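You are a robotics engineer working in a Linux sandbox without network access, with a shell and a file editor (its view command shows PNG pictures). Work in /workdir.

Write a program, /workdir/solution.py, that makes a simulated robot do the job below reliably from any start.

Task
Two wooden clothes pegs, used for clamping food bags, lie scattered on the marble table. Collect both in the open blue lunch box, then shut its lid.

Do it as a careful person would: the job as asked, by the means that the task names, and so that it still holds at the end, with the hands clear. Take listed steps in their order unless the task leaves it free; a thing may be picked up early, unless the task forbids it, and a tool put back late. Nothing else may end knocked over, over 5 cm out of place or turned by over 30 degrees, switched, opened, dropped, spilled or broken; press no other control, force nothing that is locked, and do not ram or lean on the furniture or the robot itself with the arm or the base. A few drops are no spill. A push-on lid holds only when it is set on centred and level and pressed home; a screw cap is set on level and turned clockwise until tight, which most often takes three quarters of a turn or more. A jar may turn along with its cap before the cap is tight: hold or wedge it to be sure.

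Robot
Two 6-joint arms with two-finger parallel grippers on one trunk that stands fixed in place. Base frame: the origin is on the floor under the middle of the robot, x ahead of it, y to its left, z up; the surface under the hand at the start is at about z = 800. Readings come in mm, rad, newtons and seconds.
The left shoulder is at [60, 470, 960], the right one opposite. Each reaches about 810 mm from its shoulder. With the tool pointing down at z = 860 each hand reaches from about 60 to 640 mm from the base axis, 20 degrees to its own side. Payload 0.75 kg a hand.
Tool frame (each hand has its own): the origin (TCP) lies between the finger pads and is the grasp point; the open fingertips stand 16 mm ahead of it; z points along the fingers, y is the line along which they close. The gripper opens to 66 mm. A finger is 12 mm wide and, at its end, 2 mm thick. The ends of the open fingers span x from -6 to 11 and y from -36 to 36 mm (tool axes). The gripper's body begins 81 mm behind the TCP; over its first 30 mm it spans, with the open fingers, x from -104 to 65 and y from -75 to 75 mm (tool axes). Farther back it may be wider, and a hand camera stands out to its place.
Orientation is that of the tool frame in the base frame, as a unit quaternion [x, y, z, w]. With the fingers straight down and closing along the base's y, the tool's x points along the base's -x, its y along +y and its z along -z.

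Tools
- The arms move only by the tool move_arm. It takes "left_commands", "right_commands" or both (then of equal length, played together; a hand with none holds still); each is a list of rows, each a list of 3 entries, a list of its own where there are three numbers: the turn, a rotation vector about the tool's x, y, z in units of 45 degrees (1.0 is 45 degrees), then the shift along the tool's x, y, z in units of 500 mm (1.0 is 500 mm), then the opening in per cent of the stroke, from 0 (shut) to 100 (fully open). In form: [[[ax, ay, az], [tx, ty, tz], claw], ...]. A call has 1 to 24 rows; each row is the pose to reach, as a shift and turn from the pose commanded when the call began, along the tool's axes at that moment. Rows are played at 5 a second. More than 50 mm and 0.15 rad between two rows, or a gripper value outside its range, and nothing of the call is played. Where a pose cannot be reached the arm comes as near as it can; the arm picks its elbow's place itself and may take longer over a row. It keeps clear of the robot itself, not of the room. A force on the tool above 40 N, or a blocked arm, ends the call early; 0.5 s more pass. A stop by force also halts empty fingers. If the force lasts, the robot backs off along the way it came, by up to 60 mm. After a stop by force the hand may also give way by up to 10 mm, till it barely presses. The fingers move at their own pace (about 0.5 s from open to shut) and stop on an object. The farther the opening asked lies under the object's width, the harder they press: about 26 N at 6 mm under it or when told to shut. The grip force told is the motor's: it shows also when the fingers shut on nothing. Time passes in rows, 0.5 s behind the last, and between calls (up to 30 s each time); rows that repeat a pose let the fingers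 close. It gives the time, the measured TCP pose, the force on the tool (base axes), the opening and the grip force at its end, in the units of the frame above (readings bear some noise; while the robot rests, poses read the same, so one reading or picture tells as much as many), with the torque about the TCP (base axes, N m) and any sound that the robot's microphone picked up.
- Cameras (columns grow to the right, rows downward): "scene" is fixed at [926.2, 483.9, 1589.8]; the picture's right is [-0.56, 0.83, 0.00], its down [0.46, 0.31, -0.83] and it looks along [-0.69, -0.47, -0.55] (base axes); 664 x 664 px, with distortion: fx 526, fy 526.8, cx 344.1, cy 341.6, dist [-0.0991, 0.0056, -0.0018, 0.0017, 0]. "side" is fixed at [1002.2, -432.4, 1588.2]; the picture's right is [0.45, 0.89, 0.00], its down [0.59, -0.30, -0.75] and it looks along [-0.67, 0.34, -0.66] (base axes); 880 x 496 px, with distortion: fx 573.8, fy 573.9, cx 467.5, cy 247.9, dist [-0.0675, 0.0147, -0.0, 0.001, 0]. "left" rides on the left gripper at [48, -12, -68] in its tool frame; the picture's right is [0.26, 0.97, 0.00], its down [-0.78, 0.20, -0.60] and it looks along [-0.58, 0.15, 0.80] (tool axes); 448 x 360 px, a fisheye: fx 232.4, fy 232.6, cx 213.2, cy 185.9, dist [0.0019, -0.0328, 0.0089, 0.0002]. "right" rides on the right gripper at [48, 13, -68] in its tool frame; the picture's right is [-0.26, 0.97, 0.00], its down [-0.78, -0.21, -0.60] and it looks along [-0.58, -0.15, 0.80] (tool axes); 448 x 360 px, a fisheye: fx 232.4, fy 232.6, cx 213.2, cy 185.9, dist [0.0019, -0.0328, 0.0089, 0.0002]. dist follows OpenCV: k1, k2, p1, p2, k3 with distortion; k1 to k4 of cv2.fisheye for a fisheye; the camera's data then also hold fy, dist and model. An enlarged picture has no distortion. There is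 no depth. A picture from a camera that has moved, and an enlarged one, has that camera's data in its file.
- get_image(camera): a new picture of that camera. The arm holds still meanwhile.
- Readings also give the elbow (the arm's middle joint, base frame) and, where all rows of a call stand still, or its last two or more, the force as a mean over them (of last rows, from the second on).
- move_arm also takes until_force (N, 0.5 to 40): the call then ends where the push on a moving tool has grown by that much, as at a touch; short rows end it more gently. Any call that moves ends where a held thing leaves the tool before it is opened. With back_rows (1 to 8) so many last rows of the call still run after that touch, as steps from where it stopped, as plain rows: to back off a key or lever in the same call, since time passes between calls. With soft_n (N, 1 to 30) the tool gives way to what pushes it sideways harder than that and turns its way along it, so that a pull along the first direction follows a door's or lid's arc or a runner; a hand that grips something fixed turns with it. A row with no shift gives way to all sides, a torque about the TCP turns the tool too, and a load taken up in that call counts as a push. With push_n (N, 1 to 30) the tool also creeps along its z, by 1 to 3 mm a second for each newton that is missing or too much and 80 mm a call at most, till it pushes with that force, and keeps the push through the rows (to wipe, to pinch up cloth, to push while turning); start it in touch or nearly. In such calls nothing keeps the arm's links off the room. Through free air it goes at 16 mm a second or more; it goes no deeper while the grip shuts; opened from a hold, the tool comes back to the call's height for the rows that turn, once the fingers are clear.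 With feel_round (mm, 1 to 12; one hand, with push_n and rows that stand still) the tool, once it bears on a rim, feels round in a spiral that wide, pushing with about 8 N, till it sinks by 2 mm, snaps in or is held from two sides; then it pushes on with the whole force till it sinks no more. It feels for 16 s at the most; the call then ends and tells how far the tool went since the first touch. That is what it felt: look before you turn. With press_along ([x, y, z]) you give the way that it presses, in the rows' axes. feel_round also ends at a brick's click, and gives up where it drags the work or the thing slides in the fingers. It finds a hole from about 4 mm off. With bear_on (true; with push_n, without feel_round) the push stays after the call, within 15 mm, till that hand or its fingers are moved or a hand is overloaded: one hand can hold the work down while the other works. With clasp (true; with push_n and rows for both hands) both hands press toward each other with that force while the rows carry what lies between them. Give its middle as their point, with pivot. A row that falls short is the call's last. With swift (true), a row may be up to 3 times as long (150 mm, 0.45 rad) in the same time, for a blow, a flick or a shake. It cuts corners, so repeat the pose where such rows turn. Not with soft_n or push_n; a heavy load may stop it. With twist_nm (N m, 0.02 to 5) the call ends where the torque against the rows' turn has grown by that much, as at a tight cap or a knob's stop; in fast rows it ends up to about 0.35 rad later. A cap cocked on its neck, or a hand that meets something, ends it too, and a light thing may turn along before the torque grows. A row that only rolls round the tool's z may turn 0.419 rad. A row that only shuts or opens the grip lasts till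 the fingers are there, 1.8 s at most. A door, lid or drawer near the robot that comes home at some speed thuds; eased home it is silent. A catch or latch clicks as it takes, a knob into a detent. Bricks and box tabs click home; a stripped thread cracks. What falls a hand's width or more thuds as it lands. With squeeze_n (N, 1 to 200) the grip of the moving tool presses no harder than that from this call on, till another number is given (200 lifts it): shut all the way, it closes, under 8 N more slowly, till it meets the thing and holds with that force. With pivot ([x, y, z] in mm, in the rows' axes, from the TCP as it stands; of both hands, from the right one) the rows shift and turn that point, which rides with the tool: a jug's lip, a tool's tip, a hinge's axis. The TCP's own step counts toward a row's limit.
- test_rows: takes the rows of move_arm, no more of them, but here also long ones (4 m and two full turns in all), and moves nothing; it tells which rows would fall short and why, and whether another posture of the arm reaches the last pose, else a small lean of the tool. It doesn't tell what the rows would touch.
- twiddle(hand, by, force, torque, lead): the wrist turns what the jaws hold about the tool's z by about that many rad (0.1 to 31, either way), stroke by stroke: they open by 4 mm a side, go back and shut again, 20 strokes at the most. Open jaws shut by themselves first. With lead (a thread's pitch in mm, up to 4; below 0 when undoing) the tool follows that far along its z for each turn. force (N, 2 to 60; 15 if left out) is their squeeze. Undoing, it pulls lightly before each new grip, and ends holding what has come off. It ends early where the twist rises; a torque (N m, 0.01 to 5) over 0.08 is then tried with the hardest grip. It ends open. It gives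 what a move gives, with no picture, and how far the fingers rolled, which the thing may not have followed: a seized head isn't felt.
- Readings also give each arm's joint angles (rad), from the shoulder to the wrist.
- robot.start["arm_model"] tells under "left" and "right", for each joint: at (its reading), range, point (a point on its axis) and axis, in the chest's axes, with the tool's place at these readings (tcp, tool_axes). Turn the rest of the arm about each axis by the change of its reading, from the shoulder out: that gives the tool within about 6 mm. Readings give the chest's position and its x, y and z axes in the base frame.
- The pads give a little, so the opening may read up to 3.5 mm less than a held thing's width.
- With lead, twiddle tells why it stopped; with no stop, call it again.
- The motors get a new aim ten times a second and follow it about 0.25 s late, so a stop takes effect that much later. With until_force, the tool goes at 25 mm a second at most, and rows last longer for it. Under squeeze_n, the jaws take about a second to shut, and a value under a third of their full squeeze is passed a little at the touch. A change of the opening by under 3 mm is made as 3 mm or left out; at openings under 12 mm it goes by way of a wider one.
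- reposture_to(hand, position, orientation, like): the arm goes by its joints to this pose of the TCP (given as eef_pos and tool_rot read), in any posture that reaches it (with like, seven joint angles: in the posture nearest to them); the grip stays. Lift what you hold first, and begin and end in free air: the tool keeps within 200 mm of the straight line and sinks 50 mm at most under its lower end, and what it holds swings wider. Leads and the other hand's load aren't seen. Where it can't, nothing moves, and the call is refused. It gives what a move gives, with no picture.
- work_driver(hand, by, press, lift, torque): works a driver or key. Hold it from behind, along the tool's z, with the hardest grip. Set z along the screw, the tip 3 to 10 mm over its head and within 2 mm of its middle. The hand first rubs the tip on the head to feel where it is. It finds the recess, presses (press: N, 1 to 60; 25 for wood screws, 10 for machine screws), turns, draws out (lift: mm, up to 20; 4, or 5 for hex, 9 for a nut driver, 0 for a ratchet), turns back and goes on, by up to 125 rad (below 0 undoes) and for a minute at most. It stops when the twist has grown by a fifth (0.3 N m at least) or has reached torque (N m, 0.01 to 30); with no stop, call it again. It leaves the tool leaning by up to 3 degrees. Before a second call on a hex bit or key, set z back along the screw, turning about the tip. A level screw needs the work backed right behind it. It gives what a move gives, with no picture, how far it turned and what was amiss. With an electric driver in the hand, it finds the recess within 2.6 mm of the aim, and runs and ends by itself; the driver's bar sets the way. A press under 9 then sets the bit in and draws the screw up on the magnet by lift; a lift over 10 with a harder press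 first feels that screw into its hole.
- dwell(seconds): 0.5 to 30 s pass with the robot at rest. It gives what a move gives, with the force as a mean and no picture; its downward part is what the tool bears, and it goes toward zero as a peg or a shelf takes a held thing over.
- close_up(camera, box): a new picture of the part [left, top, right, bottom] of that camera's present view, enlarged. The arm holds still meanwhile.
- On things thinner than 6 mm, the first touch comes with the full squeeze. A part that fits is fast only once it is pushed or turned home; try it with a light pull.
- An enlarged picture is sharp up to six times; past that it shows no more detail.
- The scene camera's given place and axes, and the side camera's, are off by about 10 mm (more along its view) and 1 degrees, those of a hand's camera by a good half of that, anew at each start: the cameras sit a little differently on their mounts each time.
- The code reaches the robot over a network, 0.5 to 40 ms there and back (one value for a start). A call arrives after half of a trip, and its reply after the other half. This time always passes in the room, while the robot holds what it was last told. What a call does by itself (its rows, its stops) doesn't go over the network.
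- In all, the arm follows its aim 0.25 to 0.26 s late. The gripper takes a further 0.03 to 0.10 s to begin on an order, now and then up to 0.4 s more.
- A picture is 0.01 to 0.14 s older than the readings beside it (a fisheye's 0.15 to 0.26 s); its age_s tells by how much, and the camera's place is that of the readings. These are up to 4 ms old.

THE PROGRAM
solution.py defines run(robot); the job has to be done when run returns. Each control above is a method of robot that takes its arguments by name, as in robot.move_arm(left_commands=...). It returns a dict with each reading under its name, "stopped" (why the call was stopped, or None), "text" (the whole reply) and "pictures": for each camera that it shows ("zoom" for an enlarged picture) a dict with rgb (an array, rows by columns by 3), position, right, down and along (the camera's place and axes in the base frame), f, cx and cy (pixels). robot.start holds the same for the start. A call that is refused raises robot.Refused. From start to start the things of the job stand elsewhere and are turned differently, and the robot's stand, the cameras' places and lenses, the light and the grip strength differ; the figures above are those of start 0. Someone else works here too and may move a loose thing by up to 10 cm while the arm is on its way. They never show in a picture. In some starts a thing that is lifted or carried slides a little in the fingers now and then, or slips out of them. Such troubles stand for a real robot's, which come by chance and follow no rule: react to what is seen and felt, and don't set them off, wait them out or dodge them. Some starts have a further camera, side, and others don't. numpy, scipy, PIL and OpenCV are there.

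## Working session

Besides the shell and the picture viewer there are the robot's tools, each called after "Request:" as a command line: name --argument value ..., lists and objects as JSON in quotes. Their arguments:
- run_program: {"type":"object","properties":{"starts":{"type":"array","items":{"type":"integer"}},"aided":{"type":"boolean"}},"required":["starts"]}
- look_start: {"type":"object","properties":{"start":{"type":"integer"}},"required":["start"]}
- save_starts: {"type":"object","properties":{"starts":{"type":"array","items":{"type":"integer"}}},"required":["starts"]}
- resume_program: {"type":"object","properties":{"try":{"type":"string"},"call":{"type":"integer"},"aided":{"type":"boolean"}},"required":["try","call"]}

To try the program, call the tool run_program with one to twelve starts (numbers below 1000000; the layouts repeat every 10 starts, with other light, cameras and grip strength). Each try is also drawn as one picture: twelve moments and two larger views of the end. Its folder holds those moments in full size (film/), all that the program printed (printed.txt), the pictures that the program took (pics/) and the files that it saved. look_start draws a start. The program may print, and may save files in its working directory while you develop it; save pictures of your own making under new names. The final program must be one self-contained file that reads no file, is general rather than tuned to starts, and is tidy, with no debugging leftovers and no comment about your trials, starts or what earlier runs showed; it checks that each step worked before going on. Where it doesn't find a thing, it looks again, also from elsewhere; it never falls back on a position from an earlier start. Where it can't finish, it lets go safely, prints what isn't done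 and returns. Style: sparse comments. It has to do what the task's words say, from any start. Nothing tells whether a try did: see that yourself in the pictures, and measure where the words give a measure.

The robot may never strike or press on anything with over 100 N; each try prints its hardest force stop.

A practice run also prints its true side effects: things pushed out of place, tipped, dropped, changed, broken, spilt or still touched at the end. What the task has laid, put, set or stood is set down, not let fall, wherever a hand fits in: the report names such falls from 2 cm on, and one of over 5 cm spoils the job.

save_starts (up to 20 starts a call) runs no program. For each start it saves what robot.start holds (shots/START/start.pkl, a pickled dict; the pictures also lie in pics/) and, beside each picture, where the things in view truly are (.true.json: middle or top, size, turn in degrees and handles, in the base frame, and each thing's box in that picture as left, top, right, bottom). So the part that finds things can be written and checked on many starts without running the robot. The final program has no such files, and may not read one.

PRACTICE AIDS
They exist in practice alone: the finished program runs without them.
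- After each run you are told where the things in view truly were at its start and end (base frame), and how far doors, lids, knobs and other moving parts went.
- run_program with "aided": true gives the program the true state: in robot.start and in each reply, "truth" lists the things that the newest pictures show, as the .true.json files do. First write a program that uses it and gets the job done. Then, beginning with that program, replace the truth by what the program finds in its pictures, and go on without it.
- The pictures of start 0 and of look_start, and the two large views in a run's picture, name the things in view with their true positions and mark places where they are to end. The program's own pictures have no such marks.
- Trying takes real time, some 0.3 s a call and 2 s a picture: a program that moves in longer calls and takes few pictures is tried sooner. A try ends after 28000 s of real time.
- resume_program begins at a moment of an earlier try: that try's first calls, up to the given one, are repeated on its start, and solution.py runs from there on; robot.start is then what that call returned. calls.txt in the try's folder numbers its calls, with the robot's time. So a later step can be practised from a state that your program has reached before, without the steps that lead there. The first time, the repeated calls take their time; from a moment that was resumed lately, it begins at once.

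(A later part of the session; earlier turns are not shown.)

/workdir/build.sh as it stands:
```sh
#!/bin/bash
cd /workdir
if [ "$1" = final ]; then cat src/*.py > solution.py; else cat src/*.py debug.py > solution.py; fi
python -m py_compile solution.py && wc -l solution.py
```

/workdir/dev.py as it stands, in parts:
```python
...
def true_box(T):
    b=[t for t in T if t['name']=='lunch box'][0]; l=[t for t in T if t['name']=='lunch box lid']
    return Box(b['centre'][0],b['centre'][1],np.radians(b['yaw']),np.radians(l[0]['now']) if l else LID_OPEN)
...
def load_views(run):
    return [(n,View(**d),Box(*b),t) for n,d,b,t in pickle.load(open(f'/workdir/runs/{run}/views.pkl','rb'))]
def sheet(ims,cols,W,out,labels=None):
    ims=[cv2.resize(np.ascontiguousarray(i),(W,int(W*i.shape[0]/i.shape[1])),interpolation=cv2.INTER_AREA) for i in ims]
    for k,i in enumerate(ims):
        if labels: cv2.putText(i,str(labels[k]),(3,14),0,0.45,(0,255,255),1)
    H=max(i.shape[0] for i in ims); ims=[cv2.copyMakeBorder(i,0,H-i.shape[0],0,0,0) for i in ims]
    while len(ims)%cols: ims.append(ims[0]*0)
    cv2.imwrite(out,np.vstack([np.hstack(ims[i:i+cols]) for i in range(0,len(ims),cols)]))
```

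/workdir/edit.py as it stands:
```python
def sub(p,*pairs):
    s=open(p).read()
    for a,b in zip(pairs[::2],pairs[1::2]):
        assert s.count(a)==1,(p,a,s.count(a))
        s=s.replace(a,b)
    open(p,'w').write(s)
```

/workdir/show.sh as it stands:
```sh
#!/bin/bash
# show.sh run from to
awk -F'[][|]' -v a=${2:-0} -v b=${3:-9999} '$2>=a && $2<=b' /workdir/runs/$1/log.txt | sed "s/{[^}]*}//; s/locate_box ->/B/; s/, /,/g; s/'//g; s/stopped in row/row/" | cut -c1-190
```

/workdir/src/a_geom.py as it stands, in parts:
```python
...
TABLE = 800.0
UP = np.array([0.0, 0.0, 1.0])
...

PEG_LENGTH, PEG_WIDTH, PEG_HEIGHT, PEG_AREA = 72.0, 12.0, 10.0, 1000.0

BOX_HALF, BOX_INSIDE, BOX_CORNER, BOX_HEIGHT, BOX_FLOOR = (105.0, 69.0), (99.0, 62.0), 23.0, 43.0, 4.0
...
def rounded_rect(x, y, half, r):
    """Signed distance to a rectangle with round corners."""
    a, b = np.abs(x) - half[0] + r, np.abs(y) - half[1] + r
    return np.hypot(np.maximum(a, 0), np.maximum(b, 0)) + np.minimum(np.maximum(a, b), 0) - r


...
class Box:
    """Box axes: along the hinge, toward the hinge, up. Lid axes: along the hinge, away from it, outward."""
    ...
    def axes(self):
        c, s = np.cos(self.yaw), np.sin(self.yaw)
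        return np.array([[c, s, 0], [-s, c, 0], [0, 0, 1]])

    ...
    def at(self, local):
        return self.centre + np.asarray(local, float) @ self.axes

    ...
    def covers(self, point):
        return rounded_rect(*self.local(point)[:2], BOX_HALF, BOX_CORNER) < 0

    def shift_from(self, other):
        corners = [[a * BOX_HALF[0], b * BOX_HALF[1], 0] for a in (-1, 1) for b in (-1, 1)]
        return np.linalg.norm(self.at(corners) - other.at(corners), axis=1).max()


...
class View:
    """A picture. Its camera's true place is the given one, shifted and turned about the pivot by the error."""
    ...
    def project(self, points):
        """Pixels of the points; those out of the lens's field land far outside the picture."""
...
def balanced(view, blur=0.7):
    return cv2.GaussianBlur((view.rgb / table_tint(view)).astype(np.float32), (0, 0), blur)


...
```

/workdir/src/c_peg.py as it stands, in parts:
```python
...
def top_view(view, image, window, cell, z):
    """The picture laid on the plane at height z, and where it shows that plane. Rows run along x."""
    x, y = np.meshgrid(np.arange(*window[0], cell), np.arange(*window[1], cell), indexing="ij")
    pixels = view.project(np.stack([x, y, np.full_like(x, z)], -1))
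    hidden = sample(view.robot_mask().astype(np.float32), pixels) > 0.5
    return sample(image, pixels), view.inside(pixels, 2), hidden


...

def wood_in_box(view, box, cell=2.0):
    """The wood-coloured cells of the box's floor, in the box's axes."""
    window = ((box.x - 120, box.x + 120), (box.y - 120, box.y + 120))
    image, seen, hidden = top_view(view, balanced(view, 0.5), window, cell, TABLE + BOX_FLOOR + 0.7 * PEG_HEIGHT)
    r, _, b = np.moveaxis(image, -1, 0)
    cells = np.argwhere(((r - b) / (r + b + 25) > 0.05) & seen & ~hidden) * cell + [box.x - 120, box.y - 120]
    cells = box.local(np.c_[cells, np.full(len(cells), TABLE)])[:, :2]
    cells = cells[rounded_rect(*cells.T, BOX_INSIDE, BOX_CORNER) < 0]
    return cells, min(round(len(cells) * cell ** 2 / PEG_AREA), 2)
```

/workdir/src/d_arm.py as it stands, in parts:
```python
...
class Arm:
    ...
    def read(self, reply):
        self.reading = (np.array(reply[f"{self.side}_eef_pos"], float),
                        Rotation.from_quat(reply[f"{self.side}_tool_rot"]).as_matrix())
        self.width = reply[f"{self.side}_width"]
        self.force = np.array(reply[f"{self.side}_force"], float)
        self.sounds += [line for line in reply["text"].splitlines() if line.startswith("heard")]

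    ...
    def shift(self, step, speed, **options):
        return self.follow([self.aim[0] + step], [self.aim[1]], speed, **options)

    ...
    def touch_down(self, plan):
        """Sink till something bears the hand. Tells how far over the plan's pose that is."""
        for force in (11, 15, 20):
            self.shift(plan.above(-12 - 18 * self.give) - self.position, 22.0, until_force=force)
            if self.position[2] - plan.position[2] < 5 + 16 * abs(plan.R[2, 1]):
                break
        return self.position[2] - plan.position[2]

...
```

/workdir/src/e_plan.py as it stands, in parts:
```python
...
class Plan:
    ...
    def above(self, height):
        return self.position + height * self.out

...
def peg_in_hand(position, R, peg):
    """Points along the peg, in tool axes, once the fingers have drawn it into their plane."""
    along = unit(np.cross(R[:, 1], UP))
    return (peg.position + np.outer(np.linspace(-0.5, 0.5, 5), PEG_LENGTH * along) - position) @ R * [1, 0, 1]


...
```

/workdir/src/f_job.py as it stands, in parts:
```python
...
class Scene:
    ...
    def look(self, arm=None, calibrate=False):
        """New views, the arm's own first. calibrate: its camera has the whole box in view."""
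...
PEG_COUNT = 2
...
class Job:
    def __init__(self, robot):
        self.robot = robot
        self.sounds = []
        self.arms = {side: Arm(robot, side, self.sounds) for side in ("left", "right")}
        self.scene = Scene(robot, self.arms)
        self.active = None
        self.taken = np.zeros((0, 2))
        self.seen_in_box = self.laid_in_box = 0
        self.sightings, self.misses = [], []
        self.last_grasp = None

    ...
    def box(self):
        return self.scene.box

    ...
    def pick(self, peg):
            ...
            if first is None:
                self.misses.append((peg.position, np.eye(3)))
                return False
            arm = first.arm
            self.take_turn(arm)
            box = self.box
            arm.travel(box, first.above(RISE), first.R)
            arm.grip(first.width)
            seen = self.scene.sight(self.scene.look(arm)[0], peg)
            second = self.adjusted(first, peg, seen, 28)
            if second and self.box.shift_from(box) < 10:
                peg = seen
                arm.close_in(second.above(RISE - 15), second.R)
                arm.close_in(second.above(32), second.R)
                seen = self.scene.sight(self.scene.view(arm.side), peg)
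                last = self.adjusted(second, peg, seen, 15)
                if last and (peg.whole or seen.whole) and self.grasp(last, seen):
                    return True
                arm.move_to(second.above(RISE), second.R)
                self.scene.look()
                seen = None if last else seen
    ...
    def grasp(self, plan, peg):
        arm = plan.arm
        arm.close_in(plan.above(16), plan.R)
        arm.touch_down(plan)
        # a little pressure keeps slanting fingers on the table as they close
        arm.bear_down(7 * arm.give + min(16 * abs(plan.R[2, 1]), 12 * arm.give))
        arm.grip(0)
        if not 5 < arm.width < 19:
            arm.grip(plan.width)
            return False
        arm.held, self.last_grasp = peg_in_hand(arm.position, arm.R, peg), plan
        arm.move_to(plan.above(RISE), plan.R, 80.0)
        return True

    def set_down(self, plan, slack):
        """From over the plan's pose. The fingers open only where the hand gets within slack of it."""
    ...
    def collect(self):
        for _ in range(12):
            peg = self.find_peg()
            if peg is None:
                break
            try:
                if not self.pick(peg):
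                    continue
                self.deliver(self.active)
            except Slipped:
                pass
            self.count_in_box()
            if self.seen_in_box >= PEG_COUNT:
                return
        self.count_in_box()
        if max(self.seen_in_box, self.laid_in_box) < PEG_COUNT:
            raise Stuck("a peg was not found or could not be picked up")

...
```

```bash
cd /workdir && ./show.sh 012_start42 109 183; echo; ./show.sh 012_start34 42 72; echo;  ./show.sh 012_start35 44 62
```

```text
[110|150] travel -> (left,[299,544,1110],off,[3,3,-20],[-3,-1,0])
[111|150] B [399,-52,250,105] q1.00  true[409,-49,-110] 105.0
[113|155] travel -> (left,[357,75,1022],off,[0,-1,5],[-2,-1,0])
[116|156] B [400,-51,250,105] q0.99  true[409,-49,-110] 105.0 left[-10,1,5][-2.4,5.9,0.1]
[117|158] travel -> (left,[229,29,1028],off,[5,-4,-11],[-1,-1,1])
[120|159] B [401,-53,250,105] q0.99  true[409,-49,-110] 105.0 left[-13,3,7][-2.3,6.0,0.1]
[122|165] travel -> (left,[299,544,1110],off,[-1,0,-18],[-3,-1,0])
[123|168] travel -> (right,[534,-233,1032],off,[1,-2,3],[2,0,-1])
[126|169] B [398,-51,250,105] q1.00  true[409,-49,-110] 105.0 right[-3,-2,1][1.5,0.5,-1.0]
[127|172] travel -> (right,[383,-516,1028],off,[5,5,-16],[3,1,0])
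[130|173] B [399,-52,250,105] q1.00  true[409,-49,-110] 105.0 right[-3,-2,1][1.5,0.5,-1.0]
[131|175] travel -> (right,[387,-274,1028],off,[4,0,3],[3,-1,0])
[134|176] B [399,-51,250,105] q1.00  true[409,-49,-110] 105.0 right[-2,-3,1][0.9,0.4,-1.1]
[135|179] travel -> (right,[299,-544,1110],off,[8,0,-15],[3,0,0])
[137|183] travel -> (left,[370,63,1018],off,[3,1,4],[-2,-1,1])
[140|184] B [398,-51,250,106] q0.99  true[409,-49,-110] 105.0 left[-11,0,7][-2.6,5.2,0.4]
[141|187] travel -> (left,[387,274,1028],off,[5,-4,-9],[-2,-1,0])
[144|188] B [399,-52,250,105] q1.00  true[409,-49,-110] 105.0 left[-11,0,7][-2.6,5.2,0.4]
[145|191] travel -> (left,[383,516,1028],off,[3,-4,-17],[-3,0,0])
[148|192] B [399,-52,250,105] q1.00  true[409,-49,-110] 105.0 left[-11,0,7][-2.6,5.2,0.4]
[148|192] find_peg -> [415,80] 132 L61 k0.68 err[-12,3,0] -0
[148|192] choose_grasp -> left [403,96,819] c18.0 tilt22 roll0
[149|195] travel -> (left,[403,96,899],off,[4,-3,5],[-2,-1,1])
[153|198] B [397,-52,250,106] q0.99  true[409,-49,-110] 105.0 left[-7,2,8][-2.2,3.7,1.4]
[153|198] sight -> [416,78] 131 L68 k0.95 err[-11,1,0] -1
[157|202] sight -> [417,77] 131 L69 k0.97 err[-10,0,0] -1
[159|205]    reply [row 8 (left hand): touch]
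[159|205] touch_down -> ([0,-1,-4],F,[5,-4,4])
[160|206] bear_down -> (8,[407,90,816],F,[-5,4,7])
[162|210] grasp -> (True,left,10.8,[-10,0,15],[412,71,876],[[428,-58,809],[424,71,877]])
[164|213] travel -> (left,[399,8,906],off,[3,-8,9],[-3,-2,0])
[167|214] B [383,-95,262,105] q1.00  true[391,-92,-99] 105.0 left[-7,2,8][-2.2,3.7,1.4]
[168|216] travel -> (left,[377,-36,906],off,[5,-7,10],[-3,-2,0])
[171|217] B [383,-95,262,105] q1.00  true[391,-92,-99] 105.0 left[-8,1,7][-2.6,4.2,1.6]
[171|217] set_down (left [377,-58,826] c5.6 tilt16 roll2,[-35,-11,26],16)
[175|222]    reply [row 3 (left hand): touch]
[176|224]    reply [row 5 (left hand): touch]
[177|225]    reply [row 5 (left hand): touch]
[177|225] touch_down -> ([0,2,13],F,[6,-9,0])
[179|228] set_down -> (True,[([428,-58,809],0),([374,-69,810],90)])
[180|230] travel -> (left,[328,23,1072],off,[2,-3,-6],[-2,-2,0])
[183|232] B [383,-96,262,106] q0.99  true[391,-92,-99] 105.0 left[-11,2,8][-2.7,4.7,0.8]
[183|232] count_in_box -> (2,2280)

[43|62] travel -> (right,[293,-14,1072],off,[-3,-3,6],[2,-2,-1])
[46|63] B [355,118,215,105] q0.96  true[367,106,-146] 105.0 right[-4,18,5][4.5,1.8,-0.5]
[46|63] count_in_box -> (0,4)
[49|65] B [354,119,215,105] q0.96  true[367,106,-146] 105.0 right[-4,17,6][4.6,2.1,-0.3]
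[49|65] find_peg -> [360,-90] 17 L72 k1.00 err[-6,11,0] -1
[49|65] choose_grasp -> right [339,-97,819] c10.8 tilt30 roll3
[51|69] travel -> (right,[296,-115,899],off,[4,8,9],[3,-2,-1])
[55|71] B [355,119,215,105] q0.99  true[367,106,-146] 105.0 right[-7,16,0][2.9,2.9,-0.2]
[55|71] sight -> [349,-87] 16 L69 k0.97 err[-17,14,0] -2
[59|75] sight -> [351,-86] 17 L68 k0.93 err[-15,15,0] -1
[61|78]    reply [row 8 (right hand): touch]
[61|78] touch_down -> ([2,2,0],F,[1,1,1])
[62|80] bear_down -> (7,[332,-89,820],F,[-3,0,9])
[64|84] grasp -> (True,right,11.0,[-8,0,21],[307,-97,883],[[279,256,805],[322,-107,883]])
[66|88]    reply [heard: thud]
[66|88] INJECTED DROP
[68|92] travel -> (right,[296,-14,1072],off,[-5,3,-9],[0,-2,-1])
[71|93] B [354,119,215,105] q0.95  true[367,106,-146] 105.0 right[-6,17,4][4.7,1.9,-0.1]
[71|93] count_in_box -> (0,0)

[44|65] B [442,156,92,105] q0.98  true[432,150,93] 105.0 left[-7,3,7][-1.6,0.2,1.7]
[44|65] find_peg -> [470,-35] 171 L71 k0.99 err[10,4,0] -1
[44|65] choose_grasp -> left [468,-31,821] c9.1 tilt22 roll13
[46|69] travel -> (left,[445,-8,901],off,[5,2,5],[-2,-3,0])
[50|72] B [441,156,92,105] q0.98  true[432,150,93] 105.0 left[-6,4,5][-2.2,0.5,1.8]
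[50|72] sight -> [463,-36] 171 L70 k0.99 err[3,3,0] -1
[54|76] sight -> [462,-36] 171 L71 k0.99 err[2,3,0] -1
[56|79]    reply [row 8 (left hand): the force on the tool passed its limit at 40 N (the readings are from after the stop); the commanded pose is now the measured one]
[56|79] touch_down -> ([5,-8,1],F,[3,-3,1])
[57|81] bear_down -> (16,[467,-43,822],F,[2,-3,9])
[59|84] grasp -> (True,left,10.9,[11,0,10],[432,-10,874],[[451,-106,805],[429,-12,873]])
[61|88] INJECTED DROP
```

```bash
cd /workdir && python - <<'E'
from edit import sub
sub('src/f_job.py',
'''            self.scene.look(arm)
            if self.box.shift_from(box) < 10 and self.set_down(plan, 12 + 3 * attempt):
                self.laid_in_box += box.covers(plan.position)
                return
''','''            view = self.scene.look(arm)[0]
            if self.box.shift_from(box) > 10:
                self.taken = wood_in_box(view, self.box)[0]
            elif self.set_down(plan, 12 + 3 * attempt):
                self.laid_in_box += box.covers(plan.position)
                return
''')
E
./build.sh
```

```text
1449 solution.py
```

Request:
run_program --starts '[60,61,62,63,64,65,66,67,68,69]' --aided true

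```text
start 60: the program ran to its end; ended at 126 s after 105 calls; force stops 0; side effects: none; picture: runs/013_start60/film.png
truly, at the start (base frame, mm): clothes peg middle [404.0, -16.0, 805.0], turned 146.0 degrees; lunch box middle [334.0, -299.0, 821.0], turned 158.0 degrees; clothes peg middle [435.0, -495.0, 805.0], turned 129.0 degrees; lunch box lid middle [291.0, -403.0, 910.0], turned to 105.0 degrees (shut 0.0, open 105.0); dial middle [570.0, 420.0, 848.0], turned to 0.0 degrees (shut 0.0, open 355.0); banana middle [550.0, 580.0, 819.0], turned -78.0 degrees; kitchen timer middle [570.0, 420.0, 817.0], turned -102.0 degrees
truly, at the end (base frame, mm): clothes peg middle [358.0, -304.0, 809.0], turned -24.0 degrees; lunch box middle [339.0, -298.0, 821.0], turned 158.0 degrees; lunch box lid middle [340.0, -295.0, 867.0], turned to -0.0 degrees (shut 0.0, open 105.0); banana middle [550.0, 580.0, 819.0], turned -78.0 degrees; dial middle [570.0, 420.0, 848.0], turned to 0.0 degrees (shut 0.0, open 355.0); lolly stick middle [564.0, -435.0, 821.0], turned -87.0 degrees; kitchen timer middle [570.0, 420.0, 817.0], turned -102.0 degrees; lolly stick middle [584.0, -435.0, 821.0], turned -92.0 degrees; teaspoon middle [580.0, -570.0, 807.0], turned 5.0 degrees; lolly stick middle [605.0, -435.0, 821.0], turned -88.0 degrees; saucer middle [595.0, -435.0, 810.0], turned -90.0 degrees
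truly, parts that move: lunch box lid turns from 0 (shut) to 105 (open) degrees: 105 at the start, -0 to 105 on the way, -0 at the end; dial turns from 0 (shut) to 355 (open) degrees: 0 at the start, 0 to 0 on the way, 0 at the end
Both pegs are in the lunch box and its lid is shut.

start 61: the program ran to its end; ended at 158 s after 123 calls; force stops 0; side effects: none; picture: runs/013_start61/film.png
truly, at the start (base frame, mm): clothes peg middle [456.0, 343.0, 805.0], turned -41.0 degrees; lunch box middle [437.0, -56.0, 821.0], turned -7.0 degrees; clothes peg middle [465.0, -248.0, 805.0], turned 73.0 degrees; lunch box lid middle [451.0, 55.0, 910.0], turned to 105.0 degrees (shut 0.0, open 105.0)
truly, at the end (base frame, mm): lunch box middle [433.0, -54.0, 821.0], turned -9.0 degrees; lunch box lid middle [433.0, -57.0, 867.0], turned to -0.0 degrees (shut 0.0, open 105.0); banana middle [650.0, 580.0, 819.0], turned -78.0 degrees
truly, parts that move: lunch box lid turns from 0 (shut) to 105 (open) degrees: 105 at the start, -0 to 105 on the way, -0 at the end; dial turns from 0 (shut) to 355 (open) degrees: 0 at the start, 0 to 0 on the way, 0 at the end; cutlery drawer slides from 0 (shut) to 340 (open) mm: 0 at the start, 0 to 0 on the way, 0 at the end; linen drawer slides from 0 (shut) to 340 (open) mm: 0 at the start, 0 to 0 on the way, 0 at the end
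Both pegs are in the lunch box and its lid is shut.

start 62: the program ran to its end; ended at 149 s after 115 calls; force stops 0; side effects: none; picture: runs/013_start62/film.png
truly, at the start (base frame, mm): clothes peg middle [445.0, 291.0, 805.0], turned -137.0 degrees; lunch box middle [411.0, -50.0, 821.0], turned -111.0 degrees; clothes peg middle [484.0, -251.0, 805.0], turned -37.0 degrees; lunch box lid middle [516.0, -90.0, 910.0], turned to 105.0 degrees (shut 0.0, open 105.0)
truly, at the end (base frame, mm): clothes peg middle [429.0, -2.0, 809.0], turned -6.0 degrees; lunch box middle [412.0, -46.0, 821.0], turned -111.0 degrees; clothes peg middle [407.0, -62.0, 809.0], turned 70.0 degrees; lunch box lid middle [409.0, -45.0, 867.0], turned to -0.0 degrees (shut 0.0, open 105.0); dial middle [620.0, 520.0, 848.0], turned to 0.0 degrees (shut 0.0, open 355.0); kitchen timer middle [620.0, 520.0, 817.0], turned -102.0 degrees; banana middle [600.0, 680.0, 819.0], turned -78.0 degrees; teaspoon middle [630.0, -470.0, 807.0], turned 5.0 degrees; lolly stick middle [614.0, -335.0, 821.0], turned -87.0 degrees
truly, parts that move: lunch box lid turns from 0 (shut) to 105 (open) degrees: 105 at the start, -0 to 105 on the way, -0 at the end; dial turns from 0 (shut) to 355 (open) degrees: 0 at the start, 0 to 0 on the way, 0 at the end
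Both pegs are in the lunch box and its lid is shut.

start 63: the program ran to its end; ended at 152 s after 121 calls; force stops 0; side effects: none; picture: runs/013_start63/film.png
truly, at the start (base frame, mm): clothes peg middle [386.0, 278.0, 805.0], turned 167.0 degrees; lunch box middle [346.0, 3.0, 821.0], turned 158.0 degrees; clothes peg middle [472.0, -180.0, 805.0], turned 158.0 degrees; lunch box lid middle [304.0, -101.0, 910.0], turned to 105.0 degrees (shut 0.0, open 105.0)
truly, at the end (base frame, mm): lunch box middle [348.0, 4.0, 821.0], turned 158.0 degrees; lunch box lid middle [349.0, 6.0, 867.0], turned to -0.0 degrees (shut 0.0, open 105.0); dial middle [570.0, 470.0, 848.0], turned to 0.0 degrees (shut 0.0, open 355.0); kitchen timer middle [570.0, 470.0, 817.0], turned -102.0 degrees; lolly stick middle [564.0, -385.0, 821.0], turned -87.0 degrees; teaspoon middle [580.0, -520.0, 807.0], turned 5.0 degrees; lolly stick middle [584.0, -385.0, 821.0], turned -92.0 degrees
truly, parts that move: lunch box lid turns from 0 (shut) to 105 (open) degrees: 105 at the start, -0 to 105 on the way, -0 at the end; dial turns from 0 (shut) to 355 (open) degrees: 0 at the start, 0 to 0 on the way, 0 at the end
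Both pegs are in the lunch box and its lid is shut.

start 64: the program ran to its end; ended at 170 s after 129 calls; force stops 0; side effects: none; picture: runs/013_start64/film.png
truly, at the start (base frame, mm): clothes peg middle [279.0, 256.0, 805.0], turned 171.0 degrees; lunch box middle [367.0, 106.0, 821.0], turned -146.0 degrees; clothes peg middle [456.0, -158.0, 805.0], turned 114.0 degrees; lunch box lid middle [430.0, 14.0, 910.0], turned to 105.0 degrees (shut 0.0, open 105.0)
truly, at the end (base frame, mm): lunch box middle [363.0, 105.0, 821.0], turned -143.0 degrees; lunch box lid middle [361.0, 107.0, 867.0], turned to -0.0 degrees (shut 0.0, open 105.0); kitchen timer middle [570.0, 520.0, 817.0], turned -102.0 degrees; teaspoon middle [580.0, -470.0, 807.0], turned 5.0 degrees; lolly stick middle [564.0, -335.0, 821.0], turned -87.0 degrees; lolly stick middle [584.0, -335.0, 821.0], turned -92.0 degrees
truly, parts that move: lunch box lid turns from 0 (shut) to 105 (open) degrees: 105 at the start, -0 to 105 on the way, -0 at the end; dial turns from 0 (shut) to 355 (open) degrees: 0 at the start, 0 to 0 on the way, 0 at the end
Both pegs are in the lunch box and its lid is shut.

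start 65: the program ran to its end; ended at 194 s after 176 calls; force stops 1, the hardest at 40 N; side effects: none; picture: runs/013_start65/film.png
truly, at the start (base frame, mm): clothes peg middle [561.0, 273.0, 805.0], turned -91.0 degrees; lunch box middle [432.0, 150.0, 821.0], turned 93.0 degrees; clothes peg middle [460.0, -39.0, 805.0], turned -8.0 degrees; lunch box lid middle [320.0, 144.0, 910.0], turned to 105.0 degrees (shut 0.0, open 105.0); dial middle [620.0, 470.0, 848.0], turned to 0.0 degrees (shut 0.0, open 355.0); kitchen timer middle [620.0, 470.0, 817.0], turned -102.0 degrees
truly, at the end (base frame, mm): lunch box middle [435.0, 149.0, 821.0], turned 94.0 degrees; lunch box lid middle [438.0, 149.0, 867.0], turned to -0.0 degrees (shut 0.0, open 105.0); dial middle [620.0, 470.0, 848.0], turned to 0.0 degrees (shut 0.0, open 355.0); banana middle [600.0, 630.0, 819.0], turned -78.0 degrees; kitchen timer middle [620.0, 470.0, 817.0], turned -102.0 degrees
truly, parts that move: lunch box lid turns from 0 (shut) to 105 (open) degrees: 105 at the start, -0 to 105 on the way, -0 at the end; dial turns from 0 (shut) to 355 (open) degrees: 0 at the start, 0 to 0 on the way, 0 at the end; cutlery drawer slides from 0 (shut) to 340 (open) mm: 0 at the start, 0 to 0 on the way, 0 at the end
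Both pegs are in the lunch box and its lid is shut.

start 66: the program ran to its end; ended at 149 s after 119 calls; force stops 0; side effects: none; picture: runs/013_start66/film.png
truly, at the start (base frame, mm): clothes peg middle [468.0, 72.0, 805.0], turned -23.0 degrees; lunch box middle [367.0, -124.0, 821.0], turned -50.0 degrees; clothes peg middle [289.0, -427.0, 805.0], turned 162.0 degrees; lunch box lid middle [452.0, -51.0, 910.0], turned to 105.0 degrees (shut 0.0, open 105.0); lolly stick middle [564.0, -335.0, 821.0], turned -87.0 degrees
truly, at the end (base frame, mm): clothes peg middle [312.0, -115.0, 809.0], turned -49.0 degrees; lunch box middle [365.0, -125.0, 821.0], turned -49.0 degrees; lunch box lid middle [363.0, -127.0, 867.0], turned to -0.0 degrees (shut 0.0, open 105.0); dial middle [570.0, 520.0, 848.0], turned to 0.0 degrees (shut 0.0, open 355.0); kitchen timer middle [570.0, 520.0, 817.0], turned -102.0 degrees; banana middle [550.0, 680.0, 819.0], turned -78.0 degrees; teaspoon middle [580.0, -470.0, 807.0], turned 5.0 degrees; lolly stick middle [564.0, -335.0, 821.0], turned -87.0 degrees; lolly stick middle [584.0, -335.0, 821.0], turned -92.0 degrees
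truly, parts that move: lunch box lid turns from 0 (shut) to 105 (open) degrees: 105 at the start, -0 to 105 on the way, -0 at the end; dial turns from 0 (shut) to 355 (open) degrees: 0 at the start, 0 to 0 on the way, 0 at the end
Both pegs are in the lunch box and its lid is shut.

start 67: the program ran to its end; ended at 143 s after 120 calls; force stops 0; side effects: none; picture: runs/013_start67/film.png
truly, at the start (base frame, mm): clothes peg middle [537.0, 56.0, 805.0], turned 132.0 degrees; lunch box middle [439.0, -128.0, 821.0], turned 109.0 degrees; clothes peg middle [358.0, -337.0, 805.0], turned -176.0 degrees; lunch box lid middle [334.0, -165.0, 910.0], turned to 105.0 degrees (shut 0.0, open 105.0); dial middle [620.0, 420.0, 848.0], turned to 0.0 degrees (shut 0.0, open 355.0); banana middle [600.0, 580.0, 819.0], turned -78.0 degrees; kitchen timer middle [620.0, 420.0, 817.0], turned -102.0 degrees; lolly stick middle [614.0, -435.0, 821.0], turned -87.0 degrees; lolly stick middle [634.0, -435.0, 821.0], turned -92.0 degrees; linen drawer middle [507.0, -345.0, 698.0], slid to 0.0 (shut 0.0, open 340.0); lolly stick middle [655.0, -435.0, 821.0], turned -88.0 degrees; saucer middle [645.0, -435.0, 810.0], turned -90.0 degrees; lolly stick middle [676.0, -435.0, 821.0], turned -94.0 degrees; milk jug middle [750.0, 610.0, 850.0], turned 110.0 degrees
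truly, at the end (base frame, mm): clothes peg middle [444.0, -88.0, 809.0], turned 111.0 degrees; lunch box middle [436.0, -126.0, 821.0], turned 111.0 degrees; lunch box lid middle [438.0, -125.0, 867.0], turned to -0.0 degrees (shut 0.0, open 105.0); banana middle [600.0, 580.0, 819.0], turned -78.0 degrees; dial middle [620.0, 420.0, 848.0], turned to 0.0 degrees (shut 0.0, open 355.0); kitchen timer middle [620.0, 420.0, 817.0], turned -102.0 degrees; lolly stick middle [614.0, -435.0, 821.0], turned -87.0 degrees
truly, parts that move: lunch box lid turns from 0 (shut) to 105 (open) degrees: 105 at the start, -0 to 105 on the way, -0 at the end; dial turns from 0 (shut) to 355 (open) degrees: 0 at the start, 0 to 0 on the way, 0 at the end; linen drawer slides from 0 (shut) to 340 (open) mm: 0 at the start, 0 to 0 on the way, 0 at the end; cutlery drawer slides from 0 (shut) to 340 (open) mm: 0 at the start, 0 to 0 on the way, 0 at the end
Both pegs are in the lunch box and its lid is shut.

start 68: the program ran to its end; ended at 166 s after 125 calls; force stops 0; side effects: none; picture: runs/013_start68/film.png
truly, at the start (base frame, mm): clothes peg middle [432.0, 292.0, 805.0], turned -101.0 degrees; lunch box middle [421.0, 19.0, 821.0], turned 39.0 degrees; clothes peg middle [468.0, -217.0, 805.0], turned -51.0 degrees; lunch box lid middle [351.0, 106.0, 910.0], turned to 105.0 degrees (shut 0.0, open 105.0)
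truly, at the end (base frame, mm): lunch box middle [422.0, 17.0, 821.0], turned 39.0 degrees; lunch box lid middle [423.0, 15.0, 867.0], turned to -0.0 degrees (shut 0.0, open 105.0); dial middle [620.0, 520.0, 848.0], turned to 0.0 degrees (shut 0.0, open 355.0); kitchen timer middle [620.0, 520.0, 817.0], turned -102.0 degrees; banana middle [600.0, 680.0, 819.0], turned -78.0 degrees
truly, parts that move: lunch box lid turns from 0 (shut) to 105 (open) degrees: 105 at the start, -0 to 105 on the way, -0 at the end; dial turns from 0 (shut) to 355 (open) degrees: 0 at the start, 0 to 0 on the way, 0 at the end
Both pegs are in the lunch box and its lid is shut.

start 69: the program ran to its end; ended at 159 s after 129 calls; force stops 0; side effects: none; picture: runs/013_start69/film.png
truly, at the start (base frame, mm): clothes peg middle [380.0, 153.0, 805.0], turned -83.0 degrees; lunch box middle [465.0, -11.0, 821.0], turned -88.0 degrees; clothes peg middle [419.0, -174.0, 805.0], turned -11.0 degrees; lunch box lid middle [577.0, -8.0, 910.0], turned to 105.0 degrees (shut 0.0, open 105.0)
truly, at the end (base frame, mm): clothes peg middle [440.0, 19.0, 809.0], turned -88.0 degrees; lunch box middle [463.0, -9.0, 821.0], turned -89.0 degrees; lunch box lid middle [460.0, -9.0, 867.0], turned to -0.0 degrees (shut 0.0, open 105.0); dial middle [620.0, 570.0, 848.0], turned to 0.0 degrees (shut 0.0, open 355.0); kitchen timer middle [620.0, 570.0, 817.0], turned -102.0 degrees; banana middle [600.0, 730.0, 819.0], turned -78.0 degrees
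truly, parts that move: lunch box lid turns from 0 (shut) to 105 (open) degrees: 105 at the start, -0 to 105 on the way, -0 at the end; dial turns from 0 (shut) to 355 (open) degrees: 0 at the start, 0 to 0 on the way, 0 at the end; linen drawer slides from 0 (shut) to 340 (open) mm: 0 at the start, 0 to 0 on the way, 0 at the end
Both pegs are in the lunch box and its lid is shut.
```

```bash
cd /workdir && python brief.py 013
```

```text
60 | c2.2 t1 Gr11.1 P(c1.8,g23) t-2 N(1,860) | c3.8 t0 Gr11.1 P(c2.5,g23) t1 N(2,1700) | Ar0.3 | Ar0.0 click t-8
61 | c8.6 t-1 Gl11.2 P(c8.8,g13) t-7 N(1,1012) | c2.2 t1 Gr11.2 P(c2.1,g21) t2 N(2,2000) | Al0.5 | Ar0.1 click t-6
62 | c3.2 t-1 Gr11.2 P(c1.9,g25) t-6 N(1,1068) | c4.8 t0 Gl11.2 P(c4.7,g24) t-7 N(2,2312) | Ar3.1 | Ar0.3 click t-9
63 | c2.0 t-1 Gl11.1 P(c2.2,g23) t-5 N(1,788) | c5.8 t1 Gr11.1 P(c4.5,g20) t-1 N(2,2060) | Ar0.6 | Al0.2 click t-3
64 | c10.9 t-1 Gr11.2 P(c8.5,g19) t-12 N(1,940) | c2.4 t0 Gl11.2 P(c2.4,g26) t0 N(2,2020) | Ar0.7 | Al0.0 t-2 click
65 | c2.9 | c4.8 t-4 Gl10.9 P(c2.7,g23) t1 N(1,708) | c9.4 <73:'stopped in row 9 (left hand): the force on the tool passed its limit at 40 N (the readings are from after the stop); the commanded pose is now the me> t1 Gl10.9 P(c3.3,g20) t-5 N(1,1360) findNone N(1,1332) | Al0.4 | Al0.1 t-7 click
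66 | c2.2 t0 Gr11.2 P(c2.3,g23) t-4 N(1,948) | c13.9 t3 Gl11.2 P(c10.9,g14) t-10 N(2,1752) | Al1.4 | Ar0.0 click t-7
67 | c12.3 t0 Gl11.2 P(c14.3,g8) t-9 N(1,1020) | c6.0 t3 Gr11.2 P(c2.1,g25) t-5 N(2,2220) | Ar0.5 | Ar0.3 t-2 click
68 | c7.3 t-1 Gl11.0 P(c7.1,g14) t-2 N(1,1084) | c2.6 t0 Gr11.0 P(c2.9,g26) t-8 N(2,1892) | Al0.4 | Ar0.7 t-6 click
69 | c5.3 t5 Gr11.2 P(c2.2,g27) t15 !!noset39 P(c2.3,g23) t-1 N(1,1160) | c4.6 t0 Gl11.2 P(c4.8,g19) t8 N(2,2104) | Al11.9 | Ar0.5 click t-6
```

```bash
cd /workdir && export OMP_NUM_THREADS=1 OPENBLAS_NUM_THREADS=1 && ./show.sh 013_start65 60 100; ./show.sh 013_start69 20 52; sed -n 71,75p runs/013_start65/calls.txt | cut -c1-300; python - <<'E'
from dev import *
ims=[];lab=[]
for run,ns in (('013_start65',None),('013_start60',None),('013_start63',None)):
    import re
    calls=[int(l[1:].split('|')[0]) for l in open(f'runs/{run}/log.txt') if 'count_in_box' in l]
    V=load_views(run)
    for c in calls[:2]:
        n,v,b,T=[x for x in V if x[0]<=c and x[1].on_hand][-1]
        ims.append(v.rgb[:,:,::-1].copy()); cells,k=wood_in_box(v,b)
        for p in v.project(b.at(np.c_[cells,np.full(len(cells),11)])).astype(int): ims[-1][p[1],p[0]]=(0,255,0)
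        lab.append(f'{run[-2:]} {n} {4*len(cells)}')
sheet(ims,3,448,'v/a.png',lab)
E
```

```text
[60|68] B [438,157,94,105] q0.97  true[431,148,93] 105.0 left[0,7,6][-2.8,0.4,2.7]
[60|68] find_peg -> [470,-33] 172 L71 k1.00 err[10,6,0] 0
[60|68] choose_grasp -> left [468,-29,821] c9.4 tilt22 roll13
[62|74] travel -> (left,[445,-6,901],off,[5,0,9],[-1,-2,0])
[67|76] B [438,156,93,105] q0.97  true[431,148,93] 105.0 left[3,9,5][-2.9,0.2,2.6]
[67|76] sight -> [466,-34] 171 L72 k1.00 err[6,5,0] -1
[71|81] sight -> [465,-35] 172 L73 k1.00 err[5,4,0] -0
[73|84]    reply [row 9 (left hand): the force on the tool passed its limit at 40 N (the readings are from after the stop); the commanded pose is now the measured one]
[73|84] touch_down -> ([4,-6,1],F,[-18,23,-2])
[74|86] bear_down -> (16,[469,-40,822],F,[7,-9,10])
[76|90] grasp -> (True,left,10.9,[9,0,10],[435,-9,874],[[435,191,809],[428,-16,874]])
[78|93] travel -> (left,[444,132,906],off,[0,-1,-11],[0,1,0])
[82|94] B [438,156,93,105] q0.97  true[431,148,93] 105.0 left[7,8,6][-2.8,0.0,3.4]
[82|94] set_down (left [444,132,826] c3.3 tilt16 roll12,[-25,-5,26],20)
[86|102]    reply [row 13 (left hand): touch]
[86|102] touch_down -> ([3,-4,-5],F,[1,-2,-1])
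[88|105] set_down -> (True,[([439,192,809],0),([433,128,809],0)])
[90|108] travel -> (left,[351,204,1096],off,[0,2,-9],[-2,-2,0])
[94|110] B [443,158,94,104] q0.96  true[435,150,94] 105.0 left[3,7,6][-2.9,1.0,2.7]
[94|110] count_in_box -> (1,1360)
[98|111] B [442,158,94,105] q0.96  true[435,150,94] 105.0 left[1,7,6][-2.8,0.8,2.6]
[99|115] travel -> (left,[299,544,1110],off,[0,8,-21],[-3,-2,0])
[21|25] sight -> [414,-170] 170 L70 k0.99 err[-5,4,0] 1
[23|28]    reply [row 7 (right hand): touch]
[23|28] touch_down -> ([1,0,5],F,[-6,-4,0])
[24|30] bear_down -> (10,[417,-173,824],F,[-6,-6,16])
[26|33] grasp -> (True,right,11.2,[6,0,15],[408,-170,871],[[380,153,805],[415,-173,872]])
[28|38] travel -> (right,[441,-17,906],off,[2,0,5],[1,0,0])
[32|39] B [451,0,272,106] q0.99  true[465,-11,-88] 105.0 right[-9,-6,8][-2.4,2.4,2.1]
[32|39] set_down (right [464,-17,826] c2.2 tilt16 roll16,[17,12,26],27)
[36|44]    reply [row 4 (right hand): touch]
[37|46]    reply [row 3 (right hand): touch]
[38|47]    reply [row 2 (right hand): touch]
[38|47] touch_down -> ([-5,0,15],F,[-4,-5,0])
[39|49] set_down -> (False,[([380,153,805],0),([458,-29,873],17)])
[40|50] travel -> (right,[444,-29,907],off,[-1,3,-15],[-1,0,0])
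[44|51] B [451,0,272,106] q0.99  true[465,-11,-88] 105.0 right[-9,-6,7][-2.1,2.4,1.9]
[44|51] set_down (right [464,-18,827] c2.3 tilt16 roll14,[18,12,27],23)
[48|58]    reply [row 11 (right hand): touch]
[48|58] touch_down -> ([8,6,-1],F,[18,21,3])
[50|62] set_down -> (True,[([380,153,805],0),([485,-23,809],0)])
[51|64] travel -> (right,[392,-116,1072],off,[2,5,-7],[1,-1,1])
71 80.6 s get_image
72 81.8 s move_arm
73 84.0 s move_arm
74 85.8 s move_arm
75 87.3 s move_arm
```

View /workdir/v/a.png

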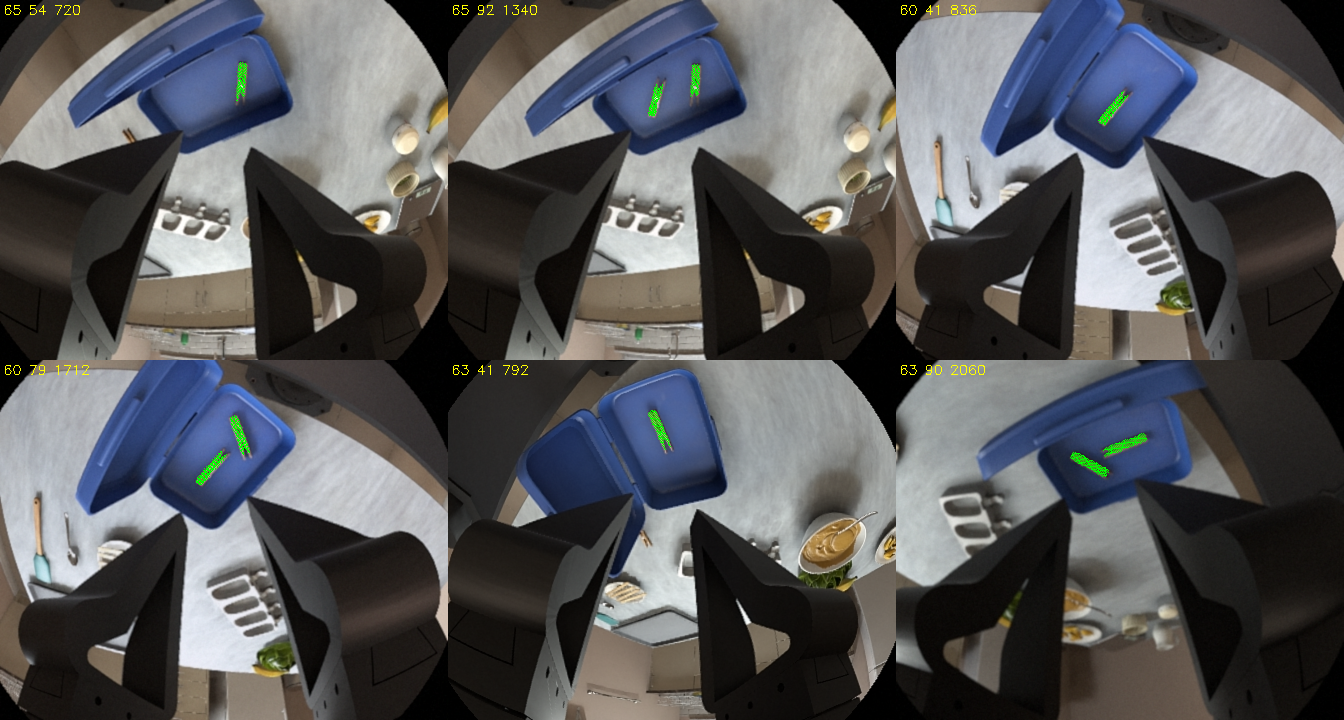

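```bash
cd /workdir && export OMP_NUM_THREADS=1 OPENBLAS_NUM_THREADS=1 && cat > t_count.py <<'E'
from dev import *
import os
if not os.path.exists('/tmp/cnt.pkl'):
    D=[]
    for r in sorted(glob.glob('runs/0[01]*/views.pkl')):
        run=r.split('/')[1]; V=load_views(run)
        for l in open(f'runs/{run}/log.txt'):
            if 'count_in_box' not in l: continue
            c=int(l[1:].split('|')[0]); n,v,b,T=[x for x in V if x[0]<=c and x[1].on_hand][-1]
            T=[x for x in V if x[0]<=c][-1][3]
            if not T or not [t for t in T if t['name']=='lunch box']: continue
            tb=true_box(T); k=sum(bool(tb.covers(np.array(t['centre']))) for t in T if t['name']=='clothes peg')
            D.append((f'{run}/{n}',v,b,k))
    pickle.dump([(a,dict(camera=v.camera,picture=v.picture,pivot=v.pivot,error=v.error,robot_parts=v.robot_parts),(b.x,b.y,b.yaw,b.lid),k) for a,v,b,k in D],open('/tmp/cnt.pkl','wb'))
D=[(a,View(**v),Box(*b),k) for a,v,b,k in pickle.load(open('/tmp/cnt.pkl','rb'))]
res={0:[],1:[],2:[]}
for a,v,b,k in D:
    cells,n=wood_in_box(v,b); res[k].append(4*len(cells))
    if n!=k: print(a,k,n,4*len(cells))
for k in res: print(k,len(res[k]),np.percentile(res[k],[0,5,50,95,100]))
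E
python - <<'E'
s=open('src/c_peg.py').read()
a=s.index('def wood_in_box')
s=s[:a]+'''def wood_in_box(view, box, cell=2.0):
    """The wood-coloured cells of the box's floor, in the box's axes, and how many pegs they make."""
    corner = np.array([box.x, box.y]) - 120
    window = [(start, start + 240) for start in corner]
    image, seen, hidden = top_view(view, balanced(view, 0.5), window, cell, TABLE + BOX_FLOOR + 0.7 * PEG_HEIGHT)
    r, _, b = np.moveaxis(image, -1, 0)
    warmth = (r - b) / (r + b + 25)
    cells = (corner + cell * np.stack(np.indices(r.shape), -1) - [box.x, box.y]) @ box.axes[:2, :2].T
    floor = seen & ~hidden & (rounded_rect(cells[..., 0], cells[..., 1], BOX_INSIDE, BOX_CORNER) < 0)
    labels = cv2.connectedComponents(((warmth > -0.08) & floor).astype(np.uint8))[1]
    wood = np.isin(labels, labels[(warmth > 0.08) & floor])
    return cells[wood], min(round(wood.sum() * cell ** 2 / PEG_AREA), 2)

'''
open('src/c_peg.py','w').write(s)
E
python t_count.py
```

```text
Traceback (most recent call last):
  File "/workdir/t_count.py", line 7, in <module>
    for l in open(f'runs/{run}/log.txt'):
             ~~~~^^^^^^^^^^^^^^^^^^^^^^^
FileNotFoundError: [Errno 2] No such file or directory: 'runs/008_start6/log.txt'
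```

```bash
cd /workdir && export OMP_NUM_THREADS=1 OPENBLAS_NUM_THREADS=1 && sed -i "s#sorted(glob.glob('runs/0\[01\]\*/views.pkl'))#sorted(glob.glob('runs/0[01]*/log.txt'))#" t_count.py && python t_count.py
```

```text
011_start49/117 1 2 1576
011_start49/159 1 2 1552
012_start34/104 1 2 1560
012_start34/232 1 2 1544
012_start42/104 1 2 1540
012_start49/112 1 2 1516
0 17 [  0.    0.    0.  389.6 396. ]
1 39 [1052.  1079.2 1300.  1552.8 1576. ]
2 34 [2132.  2204.  2582.  2866.6 2940. ]
```

```bash
cd /workdir && export OMP_NUM_THREADS=1 OPENBLAS_NUM_THREADS=1 && python - <<'E'
from edit import sub
sub('src/a_geom.py','72.0, 12.0, 10.0, 1000.0','72.0, 12.0, 10.0, 1250.0')
sub('src/d_arm.py','''            self.shift(plan.above(-12 - 18 * self.give) - self.position, 22.0, until_force=force)
''','''            self.shift(plan.position - (12 + 18 * self.give) * UP - self.position, 22.0, until_force=force)
''')
sub('src/f_job.py','''        self.seen_in_box = self.laid_in_box = 0
''','''        self.lifted = self.laid_in_box = self.seen_in_box = 0
''','''        arm.held, self.last_grasp = peg_in_hand(arm.position, arm.R, peg), plan
''','''        arm.held, self.last_grasp = peg_in_hand(arm.position, arm.R, peg), plan
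        self.lifted += 1
''','''            if self.seen_in_box >= PEG_COUNT:
''','''            if min(self.lifted, self.seen_in_box) >= PEG_COUNT:
''')
E
python t_count.py; ./build.sh
```

```text
0 17 [  0.    0.    0.  389.6 396. ]
1 39 [1052.  1079.2 1300.  1552.8 1576. ]
2 34 [2132.  2204.  2582.  2866.6 2940. ]
1454 solution.py
```

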